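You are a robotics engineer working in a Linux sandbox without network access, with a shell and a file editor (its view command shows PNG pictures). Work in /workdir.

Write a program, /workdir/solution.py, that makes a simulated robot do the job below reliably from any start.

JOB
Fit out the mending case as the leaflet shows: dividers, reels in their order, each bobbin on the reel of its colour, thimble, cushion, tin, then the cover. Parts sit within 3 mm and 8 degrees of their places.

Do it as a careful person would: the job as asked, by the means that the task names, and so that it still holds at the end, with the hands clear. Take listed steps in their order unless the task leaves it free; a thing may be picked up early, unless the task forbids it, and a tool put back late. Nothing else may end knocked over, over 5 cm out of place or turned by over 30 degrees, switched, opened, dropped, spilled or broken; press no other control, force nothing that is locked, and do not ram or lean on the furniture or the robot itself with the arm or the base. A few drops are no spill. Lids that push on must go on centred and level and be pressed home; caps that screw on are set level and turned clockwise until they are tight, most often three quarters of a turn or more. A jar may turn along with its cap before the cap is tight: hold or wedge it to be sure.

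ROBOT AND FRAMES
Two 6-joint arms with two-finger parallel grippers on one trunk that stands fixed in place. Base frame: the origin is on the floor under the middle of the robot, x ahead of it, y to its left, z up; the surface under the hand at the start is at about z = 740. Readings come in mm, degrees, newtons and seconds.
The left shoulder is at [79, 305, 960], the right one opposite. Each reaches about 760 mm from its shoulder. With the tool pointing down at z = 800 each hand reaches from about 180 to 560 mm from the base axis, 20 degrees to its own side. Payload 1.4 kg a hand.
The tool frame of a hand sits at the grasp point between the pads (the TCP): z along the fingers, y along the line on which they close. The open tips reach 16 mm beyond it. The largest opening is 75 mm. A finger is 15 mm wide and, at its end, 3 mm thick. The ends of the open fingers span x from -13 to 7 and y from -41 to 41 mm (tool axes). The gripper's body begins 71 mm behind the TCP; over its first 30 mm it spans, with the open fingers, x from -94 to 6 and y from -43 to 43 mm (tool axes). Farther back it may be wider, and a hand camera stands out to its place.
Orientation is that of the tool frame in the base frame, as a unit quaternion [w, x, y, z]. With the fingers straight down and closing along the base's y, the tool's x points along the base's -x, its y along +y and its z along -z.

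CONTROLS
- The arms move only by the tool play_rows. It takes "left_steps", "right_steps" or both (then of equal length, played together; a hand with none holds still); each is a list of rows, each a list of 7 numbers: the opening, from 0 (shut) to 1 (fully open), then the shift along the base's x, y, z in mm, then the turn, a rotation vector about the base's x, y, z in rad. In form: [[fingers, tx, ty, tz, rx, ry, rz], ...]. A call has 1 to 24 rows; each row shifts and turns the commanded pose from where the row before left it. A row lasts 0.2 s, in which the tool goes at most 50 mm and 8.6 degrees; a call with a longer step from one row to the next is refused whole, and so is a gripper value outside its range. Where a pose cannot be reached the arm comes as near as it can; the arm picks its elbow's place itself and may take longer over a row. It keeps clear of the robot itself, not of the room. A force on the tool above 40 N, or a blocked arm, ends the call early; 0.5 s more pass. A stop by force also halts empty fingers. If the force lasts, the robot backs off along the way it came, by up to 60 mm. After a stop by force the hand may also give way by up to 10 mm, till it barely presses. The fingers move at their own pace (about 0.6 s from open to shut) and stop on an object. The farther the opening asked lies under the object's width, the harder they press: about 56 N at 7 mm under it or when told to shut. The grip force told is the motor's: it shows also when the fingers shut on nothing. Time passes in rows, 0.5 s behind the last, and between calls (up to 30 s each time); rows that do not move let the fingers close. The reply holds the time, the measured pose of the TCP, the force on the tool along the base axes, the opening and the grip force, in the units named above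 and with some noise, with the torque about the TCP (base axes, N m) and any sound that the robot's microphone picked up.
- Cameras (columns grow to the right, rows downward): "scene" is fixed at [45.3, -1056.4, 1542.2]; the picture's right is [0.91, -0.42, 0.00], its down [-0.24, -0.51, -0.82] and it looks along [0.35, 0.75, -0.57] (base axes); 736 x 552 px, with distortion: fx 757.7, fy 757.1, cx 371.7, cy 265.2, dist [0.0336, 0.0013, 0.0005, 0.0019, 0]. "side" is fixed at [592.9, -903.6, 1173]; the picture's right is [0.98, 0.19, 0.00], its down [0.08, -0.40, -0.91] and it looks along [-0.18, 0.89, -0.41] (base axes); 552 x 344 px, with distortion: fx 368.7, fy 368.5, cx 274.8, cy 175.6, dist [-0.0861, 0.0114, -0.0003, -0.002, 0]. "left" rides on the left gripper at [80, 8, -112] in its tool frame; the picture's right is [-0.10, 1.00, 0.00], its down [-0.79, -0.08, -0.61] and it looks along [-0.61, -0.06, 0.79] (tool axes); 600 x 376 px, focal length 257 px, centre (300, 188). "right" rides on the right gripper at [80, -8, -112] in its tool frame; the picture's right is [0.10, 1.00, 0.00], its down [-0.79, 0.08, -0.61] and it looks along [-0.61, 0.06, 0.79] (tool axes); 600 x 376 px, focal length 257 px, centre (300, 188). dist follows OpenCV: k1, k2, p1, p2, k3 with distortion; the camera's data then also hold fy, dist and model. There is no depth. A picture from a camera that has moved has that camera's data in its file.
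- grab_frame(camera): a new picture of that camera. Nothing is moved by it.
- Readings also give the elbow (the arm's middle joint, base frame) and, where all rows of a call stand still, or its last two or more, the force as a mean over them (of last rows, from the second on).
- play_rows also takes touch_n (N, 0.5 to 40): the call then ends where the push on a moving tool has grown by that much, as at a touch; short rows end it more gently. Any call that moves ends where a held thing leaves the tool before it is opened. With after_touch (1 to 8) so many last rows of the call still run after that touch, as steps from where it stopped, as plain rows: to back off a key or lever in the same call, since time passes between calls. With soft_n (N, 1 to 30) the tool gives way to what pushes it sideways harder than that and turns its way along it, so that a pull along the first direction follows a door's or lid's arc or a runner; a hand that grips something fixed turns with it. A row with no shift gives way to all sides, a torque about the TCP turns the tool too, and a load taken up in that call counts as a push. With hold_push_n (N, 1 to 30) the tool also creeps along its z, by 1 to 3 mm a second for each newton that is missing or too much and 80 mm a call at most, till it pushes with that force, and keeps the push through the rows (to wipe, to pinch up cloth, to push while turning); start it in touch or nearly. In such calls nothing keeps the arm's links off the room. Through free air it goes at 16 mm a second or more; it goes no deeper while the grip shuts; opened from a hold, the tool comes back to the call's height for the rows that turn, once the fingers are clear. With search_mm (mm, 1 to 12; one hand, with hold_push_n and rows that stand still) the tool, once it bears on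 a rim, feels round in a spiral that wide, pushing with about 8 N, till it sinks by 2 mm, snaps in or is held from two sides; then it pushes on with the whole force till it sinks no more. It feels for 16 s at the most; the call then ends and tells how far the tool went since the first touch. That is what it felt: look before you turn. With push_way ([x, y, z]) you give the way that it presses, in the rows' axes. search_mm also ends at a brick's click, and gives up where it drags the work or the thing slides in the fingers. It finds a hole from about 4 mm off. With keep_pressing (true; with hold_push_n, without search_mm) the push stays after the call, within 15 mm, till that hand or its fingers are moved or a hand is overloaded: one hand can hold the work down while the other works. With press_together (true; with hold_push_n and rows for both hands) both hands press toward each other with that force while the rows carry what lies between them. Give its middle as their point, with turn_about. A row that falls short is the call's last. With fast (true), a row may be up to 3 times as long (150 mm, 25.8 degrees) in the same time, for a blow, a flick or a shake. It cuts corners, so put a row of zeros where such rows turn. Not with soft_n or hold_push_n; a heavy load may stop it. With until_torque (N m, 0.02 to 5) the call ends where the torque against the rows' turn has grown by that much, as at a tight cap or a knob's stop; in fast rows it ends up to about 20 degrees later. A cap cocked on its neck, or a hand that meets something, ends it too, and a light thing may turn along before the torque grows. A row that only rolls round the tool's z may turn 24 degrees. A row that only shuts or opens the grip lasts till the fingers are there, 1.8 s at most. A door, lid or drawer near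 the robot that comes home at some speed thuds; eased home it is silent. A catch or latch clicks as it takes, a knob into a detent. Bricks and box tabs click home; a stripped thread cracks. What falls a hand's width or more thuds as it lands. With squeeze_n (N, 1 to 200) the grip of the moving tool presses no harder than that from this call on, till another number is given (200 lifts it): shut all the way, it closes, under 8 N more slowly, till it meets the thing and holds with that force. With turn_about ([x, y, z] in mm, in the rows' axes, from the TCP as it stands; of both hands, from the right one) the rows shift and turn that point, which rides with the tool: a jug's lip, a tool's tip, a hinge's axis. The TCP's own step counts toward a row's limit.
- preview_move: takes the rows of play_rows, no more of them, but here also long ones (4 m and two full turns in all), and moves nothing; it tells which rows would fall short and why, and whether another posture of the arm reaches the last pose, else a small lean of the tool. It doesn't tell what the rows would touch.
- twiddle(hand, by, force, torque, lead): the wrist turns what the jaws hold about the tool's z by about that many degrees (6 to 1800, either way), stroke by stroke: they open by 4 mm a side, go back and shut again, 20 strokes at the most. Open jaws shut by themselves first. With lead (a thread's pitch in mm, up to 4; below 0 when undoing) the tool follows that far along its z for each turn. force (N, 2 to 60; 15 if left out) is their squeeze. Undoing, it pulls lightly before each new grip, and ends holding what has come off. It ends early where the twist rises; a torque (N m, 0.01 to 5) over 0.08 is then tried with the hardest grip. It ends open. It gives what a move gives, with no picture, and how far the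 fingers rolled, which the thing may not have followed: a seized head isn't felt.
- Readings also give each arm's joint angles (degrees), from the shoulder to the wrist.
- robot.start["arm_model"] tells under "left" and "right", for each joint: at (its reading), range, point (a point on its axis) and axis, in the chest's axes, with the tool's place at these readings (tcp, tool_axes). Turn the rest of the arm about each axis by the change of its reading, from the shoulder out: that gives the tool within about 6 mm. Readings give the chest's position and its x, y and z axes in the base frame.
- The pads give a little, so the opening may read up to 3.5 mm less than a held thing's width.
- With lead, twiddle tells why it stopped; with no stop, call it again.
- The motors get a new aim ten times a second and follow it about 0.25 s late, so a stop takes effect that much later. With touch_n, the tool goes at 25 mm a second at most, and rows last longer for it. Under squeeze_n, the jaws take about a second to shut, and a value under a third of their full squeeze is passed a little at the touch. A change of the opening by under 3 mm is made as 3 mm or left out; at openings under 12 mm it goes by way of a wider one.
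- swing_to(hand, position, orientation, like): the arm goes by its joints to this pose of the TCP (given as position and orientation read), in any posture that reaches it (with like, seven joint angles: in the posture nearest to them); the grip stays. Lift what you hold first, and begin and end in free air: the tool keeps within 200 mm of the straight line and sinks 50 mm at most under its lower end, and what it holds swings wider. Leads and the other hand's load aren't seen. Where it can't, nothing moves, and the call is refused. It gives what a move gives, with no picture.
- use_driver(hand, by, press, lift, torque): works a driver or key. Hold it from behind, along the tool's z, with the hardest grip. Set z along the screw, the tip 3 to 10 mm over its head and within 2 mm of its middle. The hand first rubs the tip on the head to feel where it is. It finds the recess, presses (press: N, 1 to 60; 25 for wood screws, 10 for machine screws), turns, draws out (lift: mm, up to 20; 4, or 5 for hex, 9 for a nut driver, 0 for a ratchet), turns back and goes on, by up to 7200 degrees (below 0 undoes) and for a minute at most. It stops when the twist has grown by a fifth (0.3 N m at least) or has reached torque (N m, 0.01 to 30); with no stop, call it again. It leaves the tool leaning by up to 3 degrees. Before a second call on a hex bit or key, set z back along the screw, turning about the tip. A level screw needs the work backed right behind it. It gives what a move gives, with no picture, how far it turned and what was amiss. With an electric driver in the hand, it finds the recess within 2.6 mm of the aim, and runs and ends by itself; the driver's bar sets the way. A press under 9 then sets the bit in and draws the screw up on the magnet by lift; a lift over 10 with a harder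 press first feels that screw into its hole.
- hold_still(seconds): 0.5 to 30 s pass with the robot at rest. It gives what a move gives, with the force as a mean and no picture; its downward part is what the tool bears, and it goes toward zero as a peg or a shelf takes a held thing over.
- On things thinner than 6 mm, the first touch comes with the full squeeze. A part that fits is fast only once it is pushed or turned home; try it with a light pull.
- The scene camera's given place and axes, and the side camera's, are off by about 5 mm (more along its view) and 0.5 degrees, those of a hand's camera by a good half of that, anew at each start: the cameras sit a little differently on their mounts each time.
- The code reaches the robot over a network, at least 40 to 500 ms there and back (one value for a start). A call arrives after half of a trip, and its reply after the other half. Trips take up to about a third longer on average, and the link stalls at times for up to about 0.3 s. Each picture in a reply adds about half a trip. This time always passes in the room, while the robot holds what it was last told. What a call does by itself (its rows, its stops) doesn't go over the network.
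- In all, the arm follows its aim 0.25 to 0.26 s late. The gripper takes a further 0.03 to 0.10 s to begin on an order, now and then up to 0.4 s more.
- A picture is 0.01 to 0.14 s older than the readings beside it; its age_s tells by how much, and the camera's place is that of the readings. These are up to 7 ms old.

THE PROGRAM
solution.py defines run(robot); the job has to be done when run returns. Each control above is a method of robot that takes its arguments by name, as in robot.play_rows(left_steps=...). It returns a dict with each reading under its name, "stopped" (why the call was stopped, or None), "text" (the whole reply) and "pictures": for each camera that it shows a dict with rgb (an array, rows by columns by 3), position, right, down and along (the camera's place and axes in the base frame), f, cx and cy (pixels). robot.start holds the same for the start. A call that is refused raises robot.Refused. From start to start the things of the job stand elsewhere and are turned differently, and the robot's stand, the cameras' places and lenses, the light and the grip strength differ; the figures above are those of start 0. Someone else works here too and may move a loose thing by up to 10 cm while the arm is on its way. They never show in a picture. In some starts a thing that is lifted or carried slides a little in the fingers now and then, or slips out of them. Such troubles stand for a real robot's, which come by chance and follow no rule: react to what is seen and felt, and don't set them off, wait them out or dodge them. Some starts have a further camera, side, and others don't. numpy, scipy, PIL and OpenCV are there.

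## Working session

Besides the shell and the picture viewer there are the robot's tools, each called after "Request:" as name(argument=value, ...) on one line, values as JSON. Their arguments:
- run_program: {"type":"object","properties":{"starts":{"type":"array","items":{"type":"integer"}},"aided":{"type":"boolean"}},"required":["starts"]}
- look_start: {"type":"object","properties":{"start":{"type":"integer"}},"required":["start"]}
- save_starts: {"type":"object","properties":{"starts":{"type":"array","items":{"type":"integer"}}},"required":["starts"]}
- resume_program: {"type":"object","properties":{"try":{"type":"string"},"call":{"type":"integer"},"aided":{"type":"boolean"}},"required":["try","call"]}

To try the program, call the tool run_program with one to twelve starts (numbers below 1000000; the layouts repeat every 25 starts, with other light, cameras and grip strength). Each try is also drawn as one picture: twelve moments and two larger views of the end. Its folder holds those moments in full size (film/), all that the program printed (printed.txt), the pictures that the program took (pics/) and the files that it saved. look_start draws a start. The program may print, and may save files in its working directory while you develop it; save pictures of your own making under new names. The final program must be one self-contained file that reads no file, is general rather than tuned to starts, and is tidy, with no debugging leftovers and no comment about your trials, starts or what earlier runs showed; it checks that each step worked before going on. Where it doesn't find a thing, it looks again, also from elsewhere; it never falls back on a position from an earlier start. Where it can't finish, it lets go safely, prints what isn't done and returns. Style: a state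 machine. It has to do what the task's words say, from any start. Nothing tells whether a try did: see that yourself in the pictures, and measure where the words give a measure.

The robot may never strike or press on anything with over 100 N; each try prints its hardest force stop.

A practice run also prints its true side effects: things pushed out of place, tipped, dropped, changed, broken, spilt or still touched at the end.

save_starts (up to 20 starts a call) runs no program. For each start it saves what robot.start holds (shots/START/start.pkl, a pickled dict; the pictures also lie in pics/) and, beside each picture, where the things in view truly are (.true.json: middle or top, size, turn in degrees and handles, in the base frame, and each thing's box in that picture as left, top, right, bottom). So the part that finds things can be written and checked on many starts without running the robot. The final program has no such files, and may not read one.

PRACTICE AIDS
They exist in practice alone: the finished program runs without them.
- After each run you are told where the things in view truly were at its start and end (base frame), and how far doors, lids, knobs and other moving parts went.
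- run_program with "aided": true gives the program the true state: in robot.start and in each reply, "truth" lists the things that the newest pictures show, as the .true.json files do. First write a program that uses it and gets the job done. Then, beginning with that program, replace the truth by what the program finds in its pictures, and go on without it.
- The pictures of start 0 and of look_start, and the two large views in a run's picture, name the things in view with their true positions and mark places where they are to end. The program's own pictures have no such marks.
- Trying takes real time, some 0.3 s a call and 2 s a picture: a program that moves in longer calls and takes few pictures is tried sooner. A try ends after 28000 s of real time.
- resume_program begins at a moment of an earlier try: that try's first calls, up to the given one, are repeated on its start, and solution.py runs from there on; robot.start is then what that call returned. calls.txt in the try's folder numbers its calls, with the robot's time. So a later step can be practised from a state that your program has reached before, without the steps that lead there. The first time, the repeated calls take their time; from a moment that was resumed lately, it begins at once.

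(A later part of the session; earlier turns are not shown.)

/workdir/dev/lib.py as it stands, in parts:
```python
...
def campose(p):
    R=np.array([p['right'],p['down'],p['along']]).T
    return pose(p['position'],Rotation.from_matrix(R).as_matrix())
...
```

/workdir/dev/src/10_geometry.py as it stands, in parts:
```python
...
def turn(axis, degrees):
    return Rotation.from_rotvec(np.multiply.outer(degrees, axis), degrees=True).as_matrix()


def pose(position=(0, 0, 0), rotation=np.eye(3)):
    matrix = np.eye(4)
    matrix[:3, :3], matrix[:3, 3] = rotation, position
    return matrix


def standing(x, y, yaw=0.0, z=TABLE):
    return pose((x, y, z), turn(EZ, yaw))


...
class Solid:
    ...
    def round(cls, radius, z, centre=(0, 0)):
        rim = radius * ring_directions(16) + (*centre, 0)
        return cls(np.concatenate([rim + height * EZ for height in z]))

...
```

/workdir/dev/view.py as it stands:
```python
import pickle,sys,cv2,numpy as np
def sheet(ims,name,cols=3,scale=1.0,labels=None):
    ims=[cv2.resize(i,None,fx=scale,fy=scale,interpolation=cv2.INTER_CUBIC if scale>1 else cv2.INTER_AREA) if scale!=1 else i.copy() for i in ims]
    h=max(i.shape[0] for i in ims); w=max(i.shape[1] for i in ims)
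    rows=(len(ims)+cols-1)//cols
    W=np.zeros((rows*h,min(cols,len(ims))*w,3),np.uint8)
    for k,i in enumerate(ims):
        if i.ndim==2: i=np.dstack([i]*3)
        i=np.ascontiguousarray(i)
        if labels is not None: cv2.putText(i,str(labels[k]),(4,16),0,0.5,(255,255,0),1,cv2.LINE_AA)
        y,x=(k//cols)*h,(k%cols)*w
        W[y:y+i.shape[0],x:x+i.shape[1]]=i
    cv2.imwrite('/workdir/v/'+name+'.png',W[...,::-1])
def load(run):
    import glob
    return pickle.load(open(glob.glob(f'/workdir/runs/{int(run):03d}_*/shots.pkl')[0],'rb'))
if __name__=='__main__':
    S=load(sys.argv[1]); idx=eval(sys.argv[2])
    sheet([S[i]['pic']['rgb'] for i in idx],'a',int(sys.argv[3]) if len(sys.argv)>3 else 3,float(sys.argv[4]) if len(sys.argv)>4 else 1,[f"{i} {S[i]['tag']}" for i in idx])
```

View /workdir/start0/pics/000_scene.png

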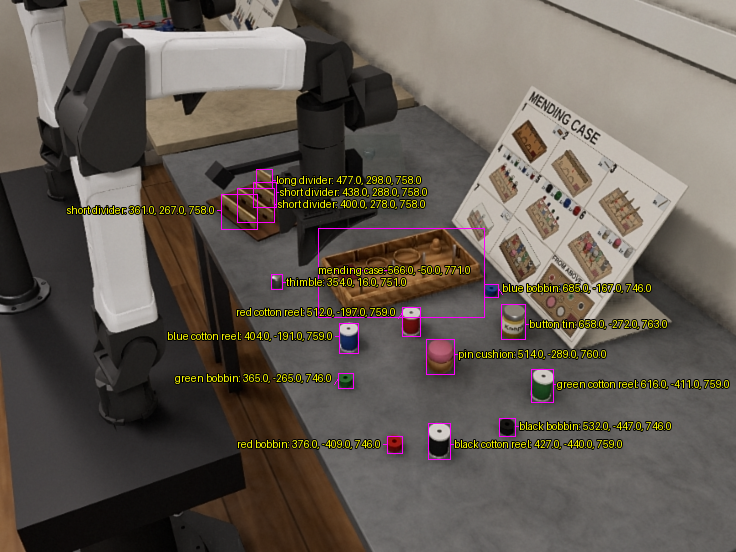

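```bash
cd /workdir; python3 dev/view.py 7 "[0,1,5,9,13,17,21,22,24,26,28,32]" 3 1; cat solution.py; cat dev/fitcase.py; cat shots/2/pics/*scene.true.json | head -c 3000; ls shots/2 shots/2/pics
```

```text
import sys,os
sys.path.insert(0,'/workdir/dev')
from harness import *
def run(robot):
    b=Bot(robot)
    T={t['name']:t for t in robot.start['truth']}
    L,R=b.left,b.right
    def look(A,p,yaw,tilt=0,tag=''):
        B=pose(down(yaw,tilt),p); q,d=ik(A.side,B)
        if d>512 or abs(q[3])>87 or abs(q[5])>115: b.log('skip',p,yaw,q,d); return
        A.go(B,joint=True); b.call('hold_still',seconds=0.5); A.shot(tag)
    L.go(pose(down(20),[270,400,960]),joint=True)
    look(R,[380,-50,900],20,10,'case')
    for n,h in (('black cotton reel',38),('red bobbin',12),('thimble',23),('pin cushion',41),('button tin',46)):
        c=np.array(T[n]['centre']); yaw=deg(np.arctan2(c[1]+300,c[0]-60))+(-60 if c[1]>-100 else 0); d=rz(yaw)@[1,0,0]
        look(R,[*(c+30*d)[:2],850],yaw,0,n)
        look(R,[*(c+30*d)[:2],812],yaw,0,n)
        look(R,[*(c+10*d)[:2],812],yaw,30,n)
        look(R,[*(c+10*d)[:2],850],yaw,0,n)
    R.go(pose(down(-20),[270,-400,960]),joint=True)
    look(L,[400,120,900],-30,10,'case')
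    for p,yaw,tilt in [([560,360,930],0,25),([600,360,900],0,30),([560,400,880],0,20),([560,420,880],45,15),([560,300,880],-45,15),([520,360,870],0,5),([560,250,900],60,10),([570,380,880],90,0)]:
        look(L,p,yaw,tilt,'cover')
    for p,yaw,tilt in [([380,305,830],-15,0),([340,300,815],-15,25),([330,250,815],-105,0),([330,380,815],75,0),([330,320,900],-105,0)]:
        look(L,[p[0],p[1],900],yaw,tilt,'rack'); look(L,p,yaw,tilt,'rack')
    b.save()
from track0 import *
from view import *
np.set_printoptions(precision=2,suppress=True,linewidth=200)
G=dict(ox=125,oy=69,ix=120,iy=64,h=36,bx=130.5,by=74.5,bz=6,r1x=-30,r1y=-32,r1o=24,r1i=21.5,r1z=14,r2x=30,r2y=-32,r2o=21,r2i=18.5,r2z=14,px0=70,px1=110,py0=-54,py1=-10,pz=8)
def model(g):
    L=[(rect(-g['ox'],g['ox'],-g['oy'],g['oy'],g['h'],1,60,34),0),(rect(-g['ix'],g['ix'],-g['iy'],g['iy'],g['h'],-1,60,34),1),(rect(-g['bx'],g['bx'],-g['by'],g['by'],g['bz'],1,60,34),2)]
    for k in '12':
        c=[g[f'r{k}x'],g[f'r{k}y'],g[f'r{k}z']]
        L+=[(circle(c,g[f'r{k}o'],1,40),1),(circle(c,g[f'r{k}i'],-1,40),1)]
    L+=[(rect(g['px0'],g['px1'],g['py0'],g['py1'],g['pz'],1,12,12),3)]
    P,Tn,In=[np.concatenate([l[0][i] for l in L]).astype(float) for i in range(3)]
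    K=np.concatenate([np.full(len(l[0][0]),l[1]) for l in L])
    boxes=[([-g['ox'],-g['oy'],0],[g['ox'],-g['iy'],g['h']]),([-g['ox'],g['iy'],0],[g['ox'],g['oy'],g['h']]),([-g['ox'],-g['oy'],0],[-g['ix'],g['oy'],g['h']]),([g['ix'],-g['oy'],0],[g['ox'],g['oy'],g['h']]),([-g['bx'],-g['by'],0],[g['bx'],g['by'],g['bz']])]
    return P,Tn,In,K,boxes
def chans(pic):
    x=cv2.GaussianBlur(pic.x,(0,0),0.6); r,gg,b=x[...,0],x[...,1],x[...,2]
    lum=(0.4*r+0.5*gg+0.1*b)
    return np.dstack([0.5*lum+0.7*(r-b),lum,(r-b),(r-1.6*gg)])
def grip_mask(pic):
    d=(cv2.GaussianBlur(pic.x,(0,0),1.5).max(2)<75)&(np.ptp(cv2.GaussianBlur(pic.x,(0,0),1.5),axis=2)<12)
    d[:135]=0
    d=cv2.morphologyEx(d.astype(np.uint8),cv2.MORPH_OPEN,np.ones((3,3)))
    return cv2.dilate(d,np.ones((11,11)))>0
def measure(pic,M,mod,R):
    P,Tn,In,K,boxes=mod
    Q=tr(M,P); ok=Q[:,2]>20; ok&=~hidden(P,inv(M)[:3,3],boxes)
    u=pic.px(Q); t=pic.px(tr(M,P+Tn*.1))-u; t/=np.linalg.norm(t,axis=1,keepdims=True)
    n=np.stack([-t[:,1],t[:,0]],1); n*=np.sign(((pic.px(tr(M,P+In*.1))-u)*n).sum(1))[:,None]
    ok&=(u[:,0]>3)&(u[:,0]<pic.w-4)&(u[:,1]>3)&(u[:,1]<pic.h-4)
    i=np.nonzero(ok)[0]; i=i[~pic.mask[u[i,1].astype(int),u[i,0].astype(int)]]
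    s=np.arange(-R-1,R+1.01,.25); a=np.array([-2,-1,0,1,2.])
    X=(u[i,None,None]+s[None,:,None,None]*n[i,None,None]+a[None,None,:,None]*t[i,None,None]).astype(np.float32)
    V=cv2.remap(pic.ch,X[...,0].reshape(len(i),-1),X[...,1].reshape(len(i),-1),cv2.INTER_CUBIC,borderMode=cv2.BORDER_REPLICATE).reshape(len(i),len(s),5,4).mean(2)
    V=V[np.arange(len(i)),:,K[i]]
    D=V[:,4:]-V[:,:-4]; s=s[2:-2]
    j=np.argmax(D[:,1:-1]*np.exp(-(s[1:-1]/R)**2*.3),1)+1; r=np.arange(len(i))
    for _ in range(3):
        j=np.clip(j+np.where(D[r,j+1]>D[r,j],1,np.where(D[r,j-1]>D[r,j],-1,0)),1,len(s)-2)
    y0,y1,y2=D[r,j-1],D[r,j],D[r,j+1]
    off=s[j]+.25*np.clip(.5*(y0-y2)/np.minimum(y0-2*y1+y2,-1e-6),-1,1)
    good=(y1>5)&(y1>=y0)&(y1>=y2)
    i=i[good]
    return i,u[i]+n[i]*off[good,None],n[i],np.minimum(1,y1[good]/15)
def fit(pic,M,mod,Rs=(20,20,12,8,5,3,2)):
    for R in Rs:
        i,u,n,w=measure(pic,M,mod,R)
        f=lambda v:((pic.px(tr(M@expm(v),mod[0][i]))-u)*n).sum(1)*w
        o=least_squares(f,np.zeros(6),loss='cauchy',f_scale=max(.4,R/6),x_scale=[.01]*3+[1]*3); M=M@expm(o.x)
    return M,np.median(np.abs(o.fun)),len(i)
if __name__=='__main__':
    S=[s for s in load(4) if s['tag']=='case']
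    C=pose(rz(-91),[430,22,740])
    pics=[Pic(s['pic']) for s in S]; Ms=[]
    for p in pics:
        p.ch=chans(p); p.mask=grip_mask(p)
        M,e,n=fit(p,inv(p.T)@C,model(G)); Ms.append(M); print(e,n)
    keys=[k for k in G if k not in('bx','bz')]
    for R in (5,4,3,2,2,1.5):
        ms=[measure(p,M,model(G),R) for p,M in zip(pics,Ms)]
        def f(v):
            g=dict(G); g.update({k:G[k]+x for k,x in zip(keys,v)}); P=model(g)[0]
            return np.concatenate([((p.px(tr(M@expm(v[len(keys)+6*k:][:6]),P[i]))-u)*n).sum(1)*w for k,(p,M,(i,u,n,w)) in enumerate(zip(pics,Ms,ms))])
        o=least_squares(f,np.zeros(len(keys)+6*len(pics)),loss='cauchy',f_scale=max(.3,R/6),x_scale='jac',max_nfev=15)
        G.update({k:G[k]+x for k,x in zip(keys,o.x)}); Ms=[M@expm(o.x[len(keys)+6*k:][:6]) for k,M in enumerate(Ms)]
        print(np.median(np.abs(o.fun)))
    print({k:round(float(v),2) for k,v in G.items()})
    for s,p,M in zip(S,pics,Ms):
        Tt=C@inv(M); Tr=read_pose(s['read'],s['cam']); Tool=Tt@inv(p.T)@Tr
        print(s['cam'],Tr[:3,3],'dp',Tool[:3,3]-Tr[:3,3],'drot',Rot.from_matrix(Tool[:3,:3]@Tr[:3,:3].T).as_rotvec(degrees=True),'tool',Rot.from_matrix(Tr[:3,:3].T@Tool[:3,:3]).as_rotvec(degrees=True))
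    pickle.dump(Ms,open('Ms4.pkl','wb'))
    sheet([draw(p,M,model(G)[0][measure(p,M,model(G),2)[0]],2)[:480] for p,M in list(zip(pics,Ms))[1:9:2]],'a',2,.8)
{"time_s": 0.0, "things": [{"name": "mending case", "centre": [430.0, 22.0, 771.0], "size": [261.0, 149.0, 62.0], "yaw": -91.0, "tilt": 0, "foot_top_z": [740.0, 802.0], "box": [216, 194, 366, 348]}, {"name": "long divider", "centre": [371.0, 305.0, 758.0], "size": [239.0, 4.0, 24.0], "yaw": -105.0, "tilt": 0, "foot_top_z": [746.0, 770.0], "box": [386, 303, 451, 444]}, {"name": "short divider", "centre": [255.0, 335.0, 758.0], "size": [127.0, 4.0, 24.0], "yaw": -105.0, "tilt": 0, "foot_top_z": [746.0, 770.0], "box": [466, 307, 507, 381]}, {"name": "short divider", "centre": [293.0, 325.0, 758.0], "size": [127.0, 4.0, 24.0], "yaw": -105.0, "tilt": 0, "foot_top_z": [746.0, 770.0], "box": [444, 315, 484, 391]}, {"name": "short divider", "centre": [332.0, 315.0, 758.0], "size": [127.0, 4.0, 24.0], "yaw": -105.0, "tilt": 0, "foot_top_z": [746.0, 770.0], "box": [422, 324, 460, 400]}, {"name": "red cotton reel", "centre": [318.0, 16.0, 759.0], "size": [28.0, 29.0, 38.0], "yaw": 164.0, "tilt": 0, "foot_top_z": [740.0, 778.0], "box": [330, 217, 348, 242]}, {"name": "red bobbin", "centre": [286.0, -158.0, 746.0], "size": [20.0, 21.0, 12.0], "yaw": -21.0, "tilt": 0, "foot_top_z": [740.0, 752.0], "box": [297, 159, 308, 172]}, {"name": "blue cotton reel", "centre": [444.0, -452.0, 759.0], "size": [28.0, 29.0, 38.0], "yaw": -163.0, "tilt": 0, "foot_top_z": [740.0, 778.0], "box": [147, 94, 168, 119]}, {"name": "blue bobbin", "centre": [530.0, -385.0, 746.0], "size": [20.0, 21.0, 12.0], "yaw": 9.0, "tilt": 0, "foot_top_z": [740.0, 752.0], "box": [128, 144, 142, 156]}, {"name": "green cotton reel", "centre": [423.0, -195.0, 759.0], "size":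 [28.0, 29.0, 38.0], "yaw": -142.0, "tilt": 0, "foot_top_z": [740.0, 778.0], "box": [219, 169, 239, 194]}, {"name": "green bobbin", "centre": [479.0, -173.0, 746.0], "size": [20.0, 21.0, 12.0], "yaw": -44.0, "tilt": 0, "foot_top_z": [740.0, 752.0], "box": [203, 202, 216, 214]}, {"name": "black cotton reel", "centre": [332.0, -229.0, 759.0], "size": [28.0, 29.0, 38.0], "yaw": -133.0, "tilt": 0, "foot_top_z": [740.0, 778.0], "box": [252, 137, 271, 161]}, {"name": "black bobbin", "centre": [259.0, 7.0, 746.0], "size": [20.0, 21.0, 12.0], "yaw": -114.0, "tilt": 0, "foot_top_z": [740.0, 752.0], "box": [357, 208, 368, 221]}, {"name": "thimble", "centre": [275.0, -45.0, 751.0], "size": [18.0, 18.0, 23.0], "yaw": 156.0, "tilt": 0, "foot_top_z": [740.0, 763.0], "box": [335, 192, 345, 206]}, {"name": "pin cushion", "centre": [268.0, -319.0, 760.0], "size": [41.0, 41.0, 41.0], "yaw": 124.0, "tilt": 0, "foot_top_z": [740.0, 781.0], "box": [256, 96, 277, 122]}, {"name": "button tin", "centre": [264.0, -471.0, 763.0], "size": [34.0, 34.0, 46.0], "yaw": 172.0, "tilt": 0, "foot_top_z": [740.0, 786.0]}]}shots/2:
pics
start.pkl

shots/2/pics:
000_left.json
000_left.png
000_left.true.json
000_right.json
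000_right.png
000_right.true.json
000_scene.json
000_scene.png
000_scene.true.json
000_side.json
000_side.png
000_side.true.json
```

View /workdir/v/a.png

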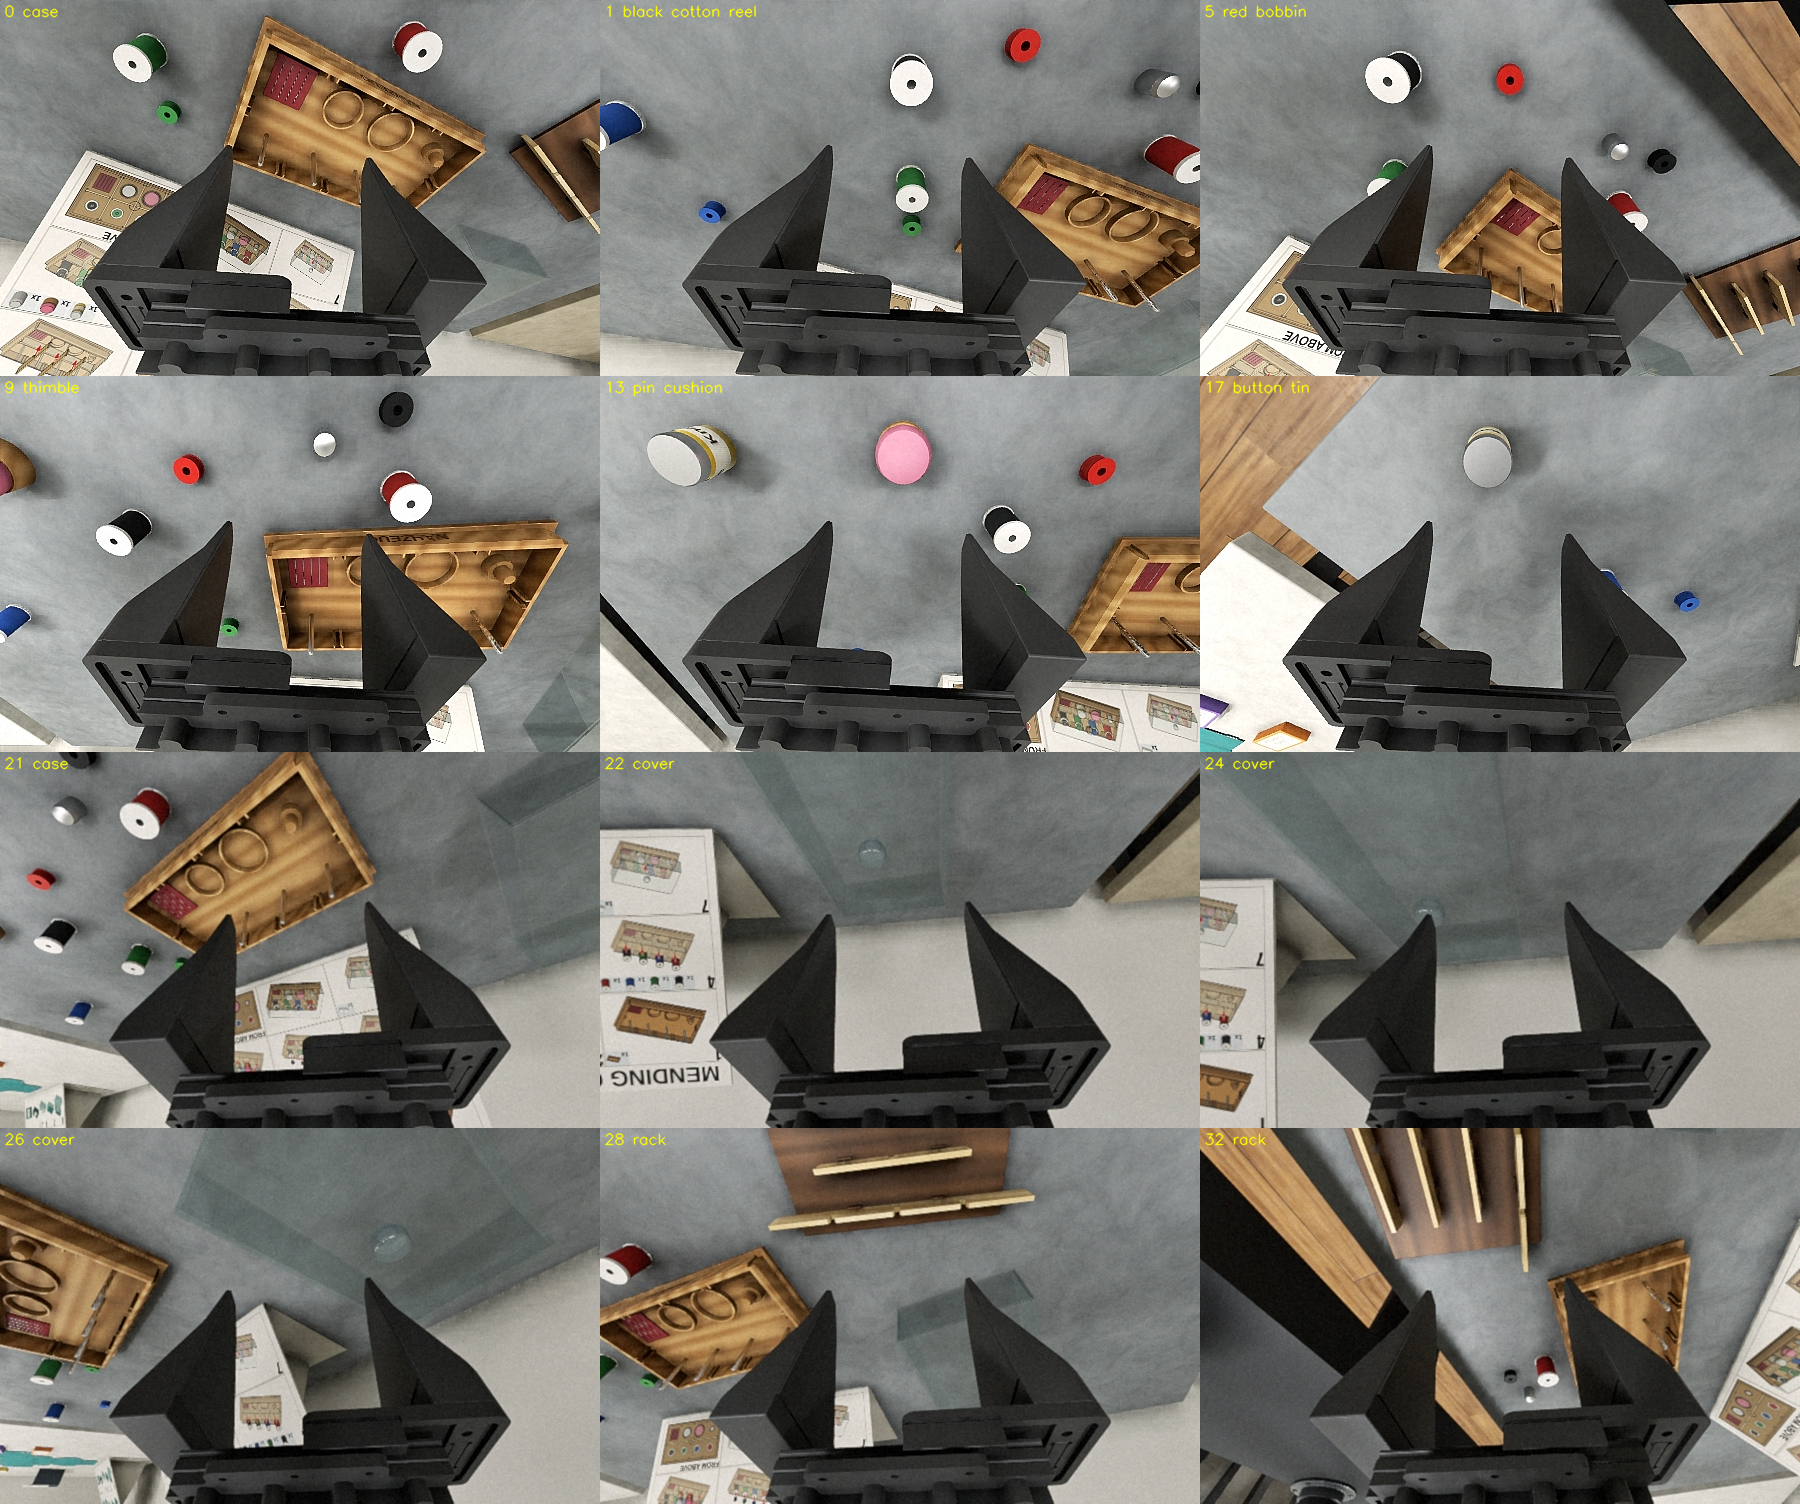

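```bash
cd /workdir/dev; cat > t5.py <<'E'
from lib import *
ims=[];lab=[]
for s in range(25):
    d=pickle.load(open(f'../shots/{s}/start.pkl','rb'))['pictures']
    ims.append(d['scene']['rgb']); lab.append(s)
sheet(ims,'a',5,.5,lab)
S=load(7); print({k:v for k,v in S[3]['read'].items()}); print({k:v for k,v in S[3]['pic'].items() if k!='rgb'})
E
python3 t5.py
```

```text
{'stopped': None, 'time': 12.5, 'left_position': [270.6, 399.4, 959.6], 'left_orientation': [0.0, -0.174, 0.985, 0.002], 'left_ft_force': [-0.5, 0.3, 0.0], 'left_mean force': [0.18, 0.13, 0.05], 'left_wrist_torque': [0.0, -0.02, 0.02], 'left_width': 75.0, 'left_grasp_force': 0.1, 'left_joint angles': [-24.3, 1.2, 0.0, 108.0, 70.8, 90.2, -4.3], 'left_elbow': [82.9, 310.9, 1224.0], 'right_position': [339.5, -226.1, 811.4], 'right_orientation': [0.254, -0.123, 0.959, 0.031], 'right_ft_force': [1.3, 0.4, -1.4], 'right_mean force': [1.58, 0.72, -0.79], 'right_wrist_torque': [-0.01, 0.0, -0.05], 'right_width': 75.0, 'right_grasp_force': 0.1, 'right_joint angles': [15.0, 2.9, 0.0, 147.0, 0.4, 90.4, 0.2], 'right_elbow': [92.0, -290.9, 1224.1], 'chest position': [-0.1, -0.1, 960.2], 'chest axes': [[1.0, 0.0, 0.0], [0.0, 1.0, 0.0], [0.0, 0.0, 1.0]]}
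{'position': array([ 220.5, -265.4,  868.3]), 'right': array([-0.33,  0.94, -0.05]), 'down': array([0.35, 0.17, 0.92]), 'along': array([ 0.88,  0.29, -0.38]), 'f': 256.8, 'cx': 300.0, 'cy': 188.0, 'age_s': 0.028}
```

View /workdir/v/a.png

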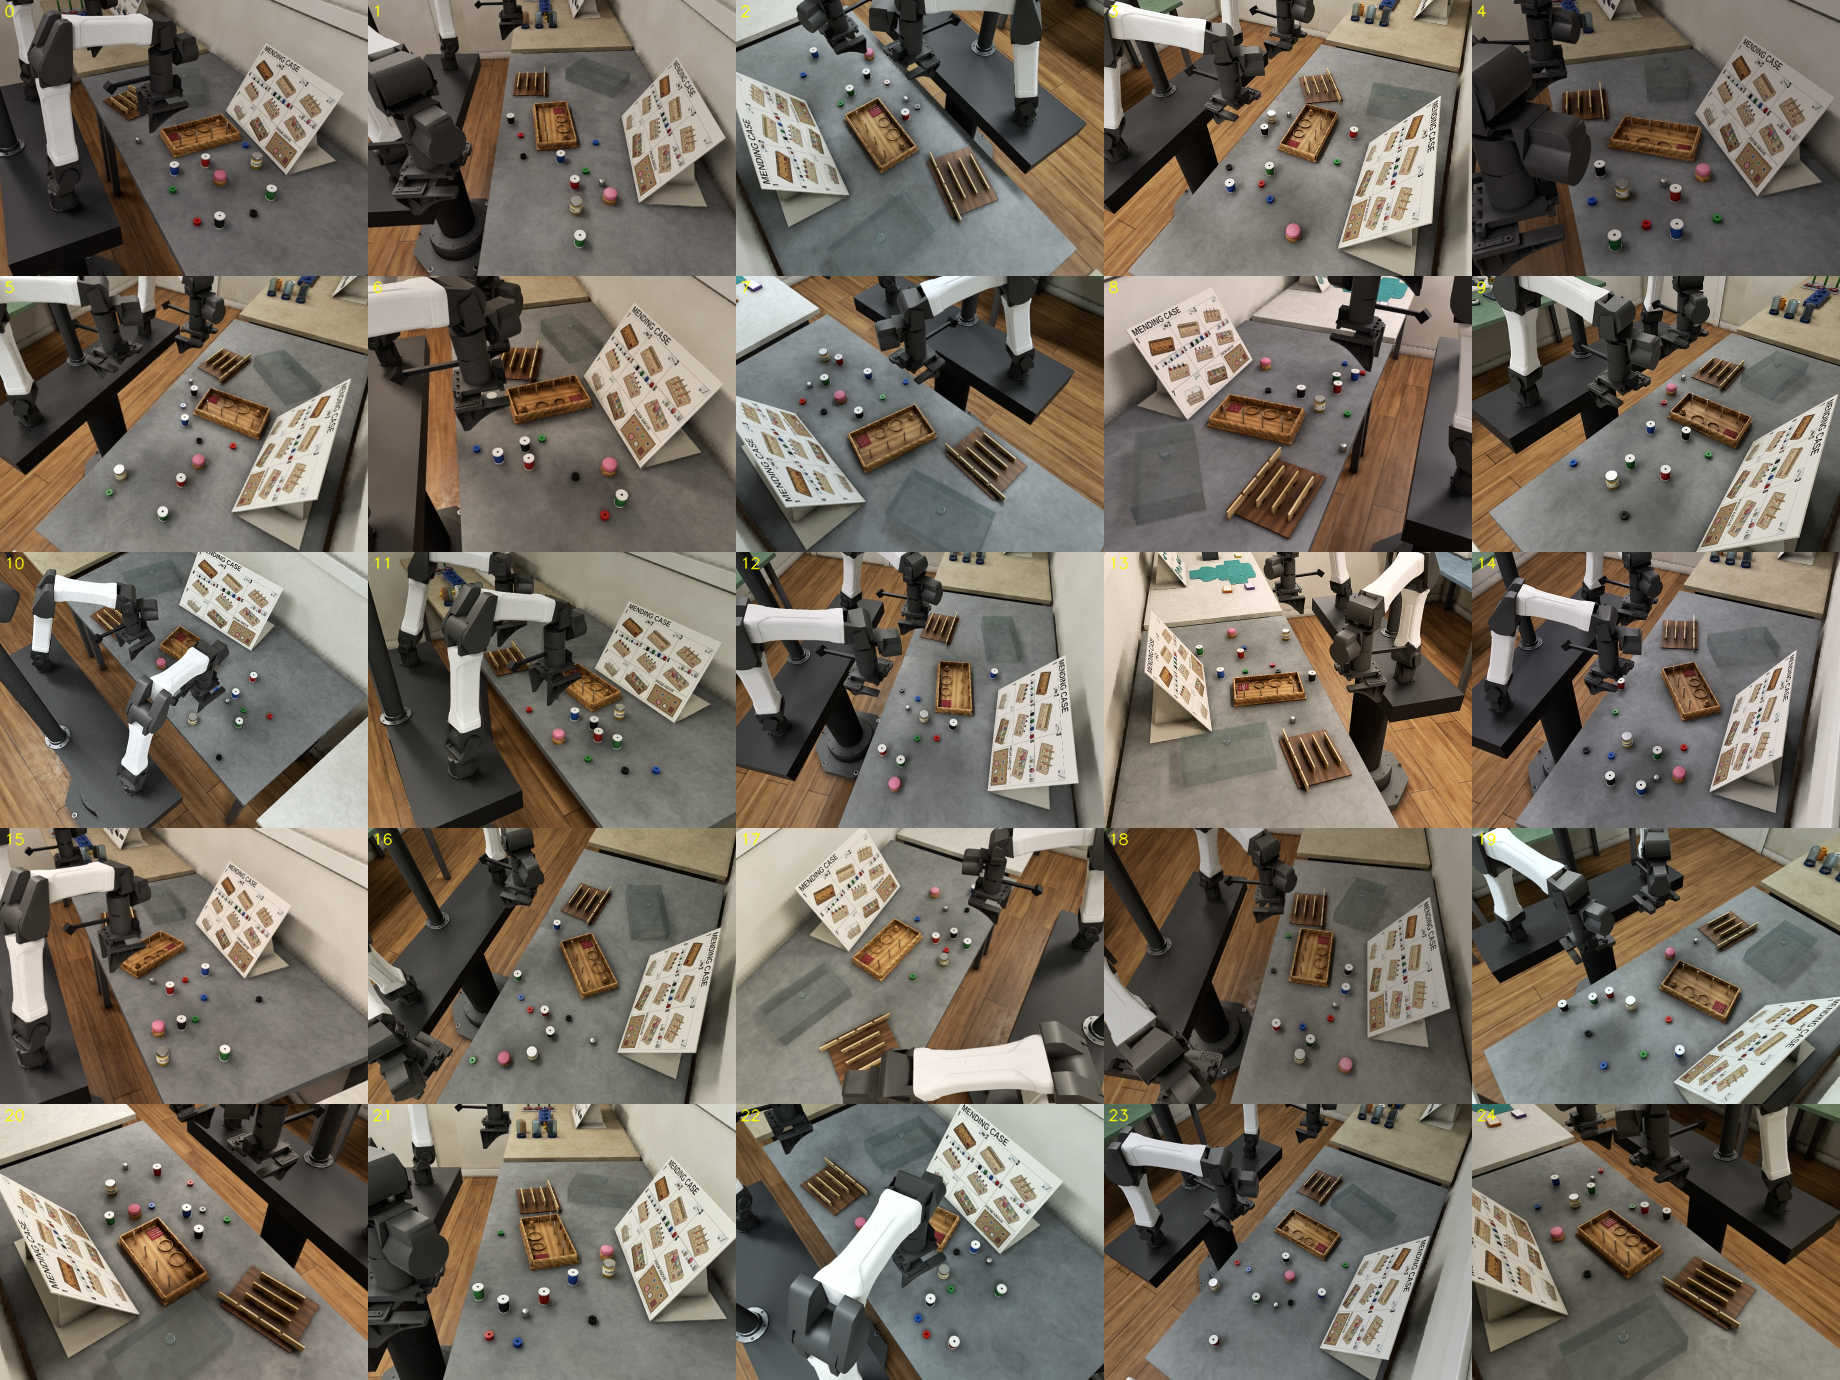

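```bash
cd /workdir/dev; cat > t5.py <<'E'
from lib import *
ims=[];lab=[];out={}
for s in range(25):
    d=pickle.load(open(f'../shots/{s}/start.pkl','rb'))['pictures']['scene']
    rgb=d['rgb']; K=np.array([[d['f'],0,d['cx']],[0,d['fy'],d['cy']],[0,0,1]]); rgb=cv2.undistort(rgb,K,np.array(d['dist']))
    C=campose(d); best=None
    g=cv2.GaussianBlur(rgb,(0,0),1).min(2).astype(np.float32)
    def warp(x,y,yaw,lean,img,sc=1.,m=20,W=440,H=310):
        F=standing(x,y,yaw)@pose(rotation=turn(EY,lean))
        A=np.array([-F[:3,1]/sc,-F[:3,2]/sc,F[:3,3]+F[:3,1]*(W/2+m)+F[:3,2]*(H+m)-C[:3,3]]).T
        return cv2.warpPerspective(img,K@C[:3,:3].T@A,(int((W+2*m)*sc),int((H+2*m)*sc)),flags=cv2.WARP_INVERSE_MAP|cv2.INTER_CUBIC,borderMode=cv2.BORDER_REPLICATE)
    from scipy.optimize import minimize
    def cost(v,sc=.25):
        w=warp(*v[:4],g,sc,W=v[4],H=v[5]); m=int(20*sc)
        e=[w[m:m+3,m:-m].mean()-w[m-3:m,m:-m].mean(),w[-m-3:-m,m:-m].mean()-w[-m:-m+3,m:-m].mean(),w[m:-m,m:m+3].mean()-w[m:-m,m-3:m].mean(),w[m:-m,-m-3:-m].mean()-w[m:-m,-m:-m+3].mean()]
        return -np.sum(np.sqrt(np.maximum(e,0)))
    c=[(cost([x,y,0,30,420,300]),x,y) for x in range(600,860,10) for y in range(-160,100,10)]
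    c.sort(); r=[]
    for _,x,y in c[:6]:
        v=np.array([x,y,0,30,420,300.]); o=minimize(lambda v:cost(v),v,method='Nelder-Mead',options=dict(initial_simplex=np.r_[[v],v+np.diag([10,10,4,4,20,20])])); r.append((o.fun,o.x))
    f,v=min(r,key=lambda a:a[0]); print(s,round(f,1),v)
    ims.append(warp(*v[:4],rgb,1.5,W=v[4],H=v[5])[150:]); lab.append(s)
sheet(ims,'a',4,.75,lab)
E
python3 t5.py
```

```text
0 -30.1 [ 735.38 -145.94   -3.4    29.5   428.92  309.48]
1 -31.1 [ 753.38 -138.35   -5.18   30.85  420.01  303.83]
2 -25.0 [598.8  -42.81  -4.2   30.32 395.92 300.38]
3 -38.7 [733.61 -21.4    3.6   29.44 427.7  311.42]
4 -27.5 [829.41 -49.39  -1.77  29.91 424.15 304.18]
5 -37.5 [717.41  11.03   1.61  30.43 428.6  303.99]
6 -31.3 [696.52  -2.63   1.84  30.29 431.41 300.31]
7 -25.8 [683.11  -0.33  -2.71  29.01 409.37 279.05]
8 -30.8 [808.59  -2.83  -1.62  30.01 417.7  305.92]
9 -38.7 [ 691.5  -127.3     6.04   29.38  414.61  307.61]
10 -27.3 [696.1   51.51   9.06  26.73 401.05 286.54]
11 -31.0 [ 741.46 -131.27    4.69   29.77  421.48  303.04]
12 -35.7 [751.65 -92.02  -1.57  31.12 425.51 303.72]
13 -33.2 [697.14  82.44   0.62  30.56 422.72 301.33]
14 -36.2 [742.38 -70.88   3.08  29.54 427.36 319.82]
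15 -32.3 [764.93  62.28  -0.66  29.87 423.26 301.45]
16 -37.3 [754.37  60.1   -1.2   30.9  433.47 302.71]
17 -31.4 [ 825.85 -171.4     1.97   31.43  422.99  303.88]
18 -32.1 [725.19  33.29   0.54  30.6  427.96 303.91]
19 -36.2 [786.81  25.44  -2.23  29.83 417.71 312.  ]
20 -36.8 [ 665.59 -104.23    1.6    30.63  425.26  300.82]
21 -34.5 [743.35 -56.53   2.25  30.15 431.11 303.94]
22 -32.9 [655.06   4.19  -2.12  29.45 427.8  304.53]
23 -38.4 [751.39 -92.04   0.51  30.62 422.75 305.13]
24 -23.7 [696.95 -33.65  -4.9   29.04 360.86 251.94]
```

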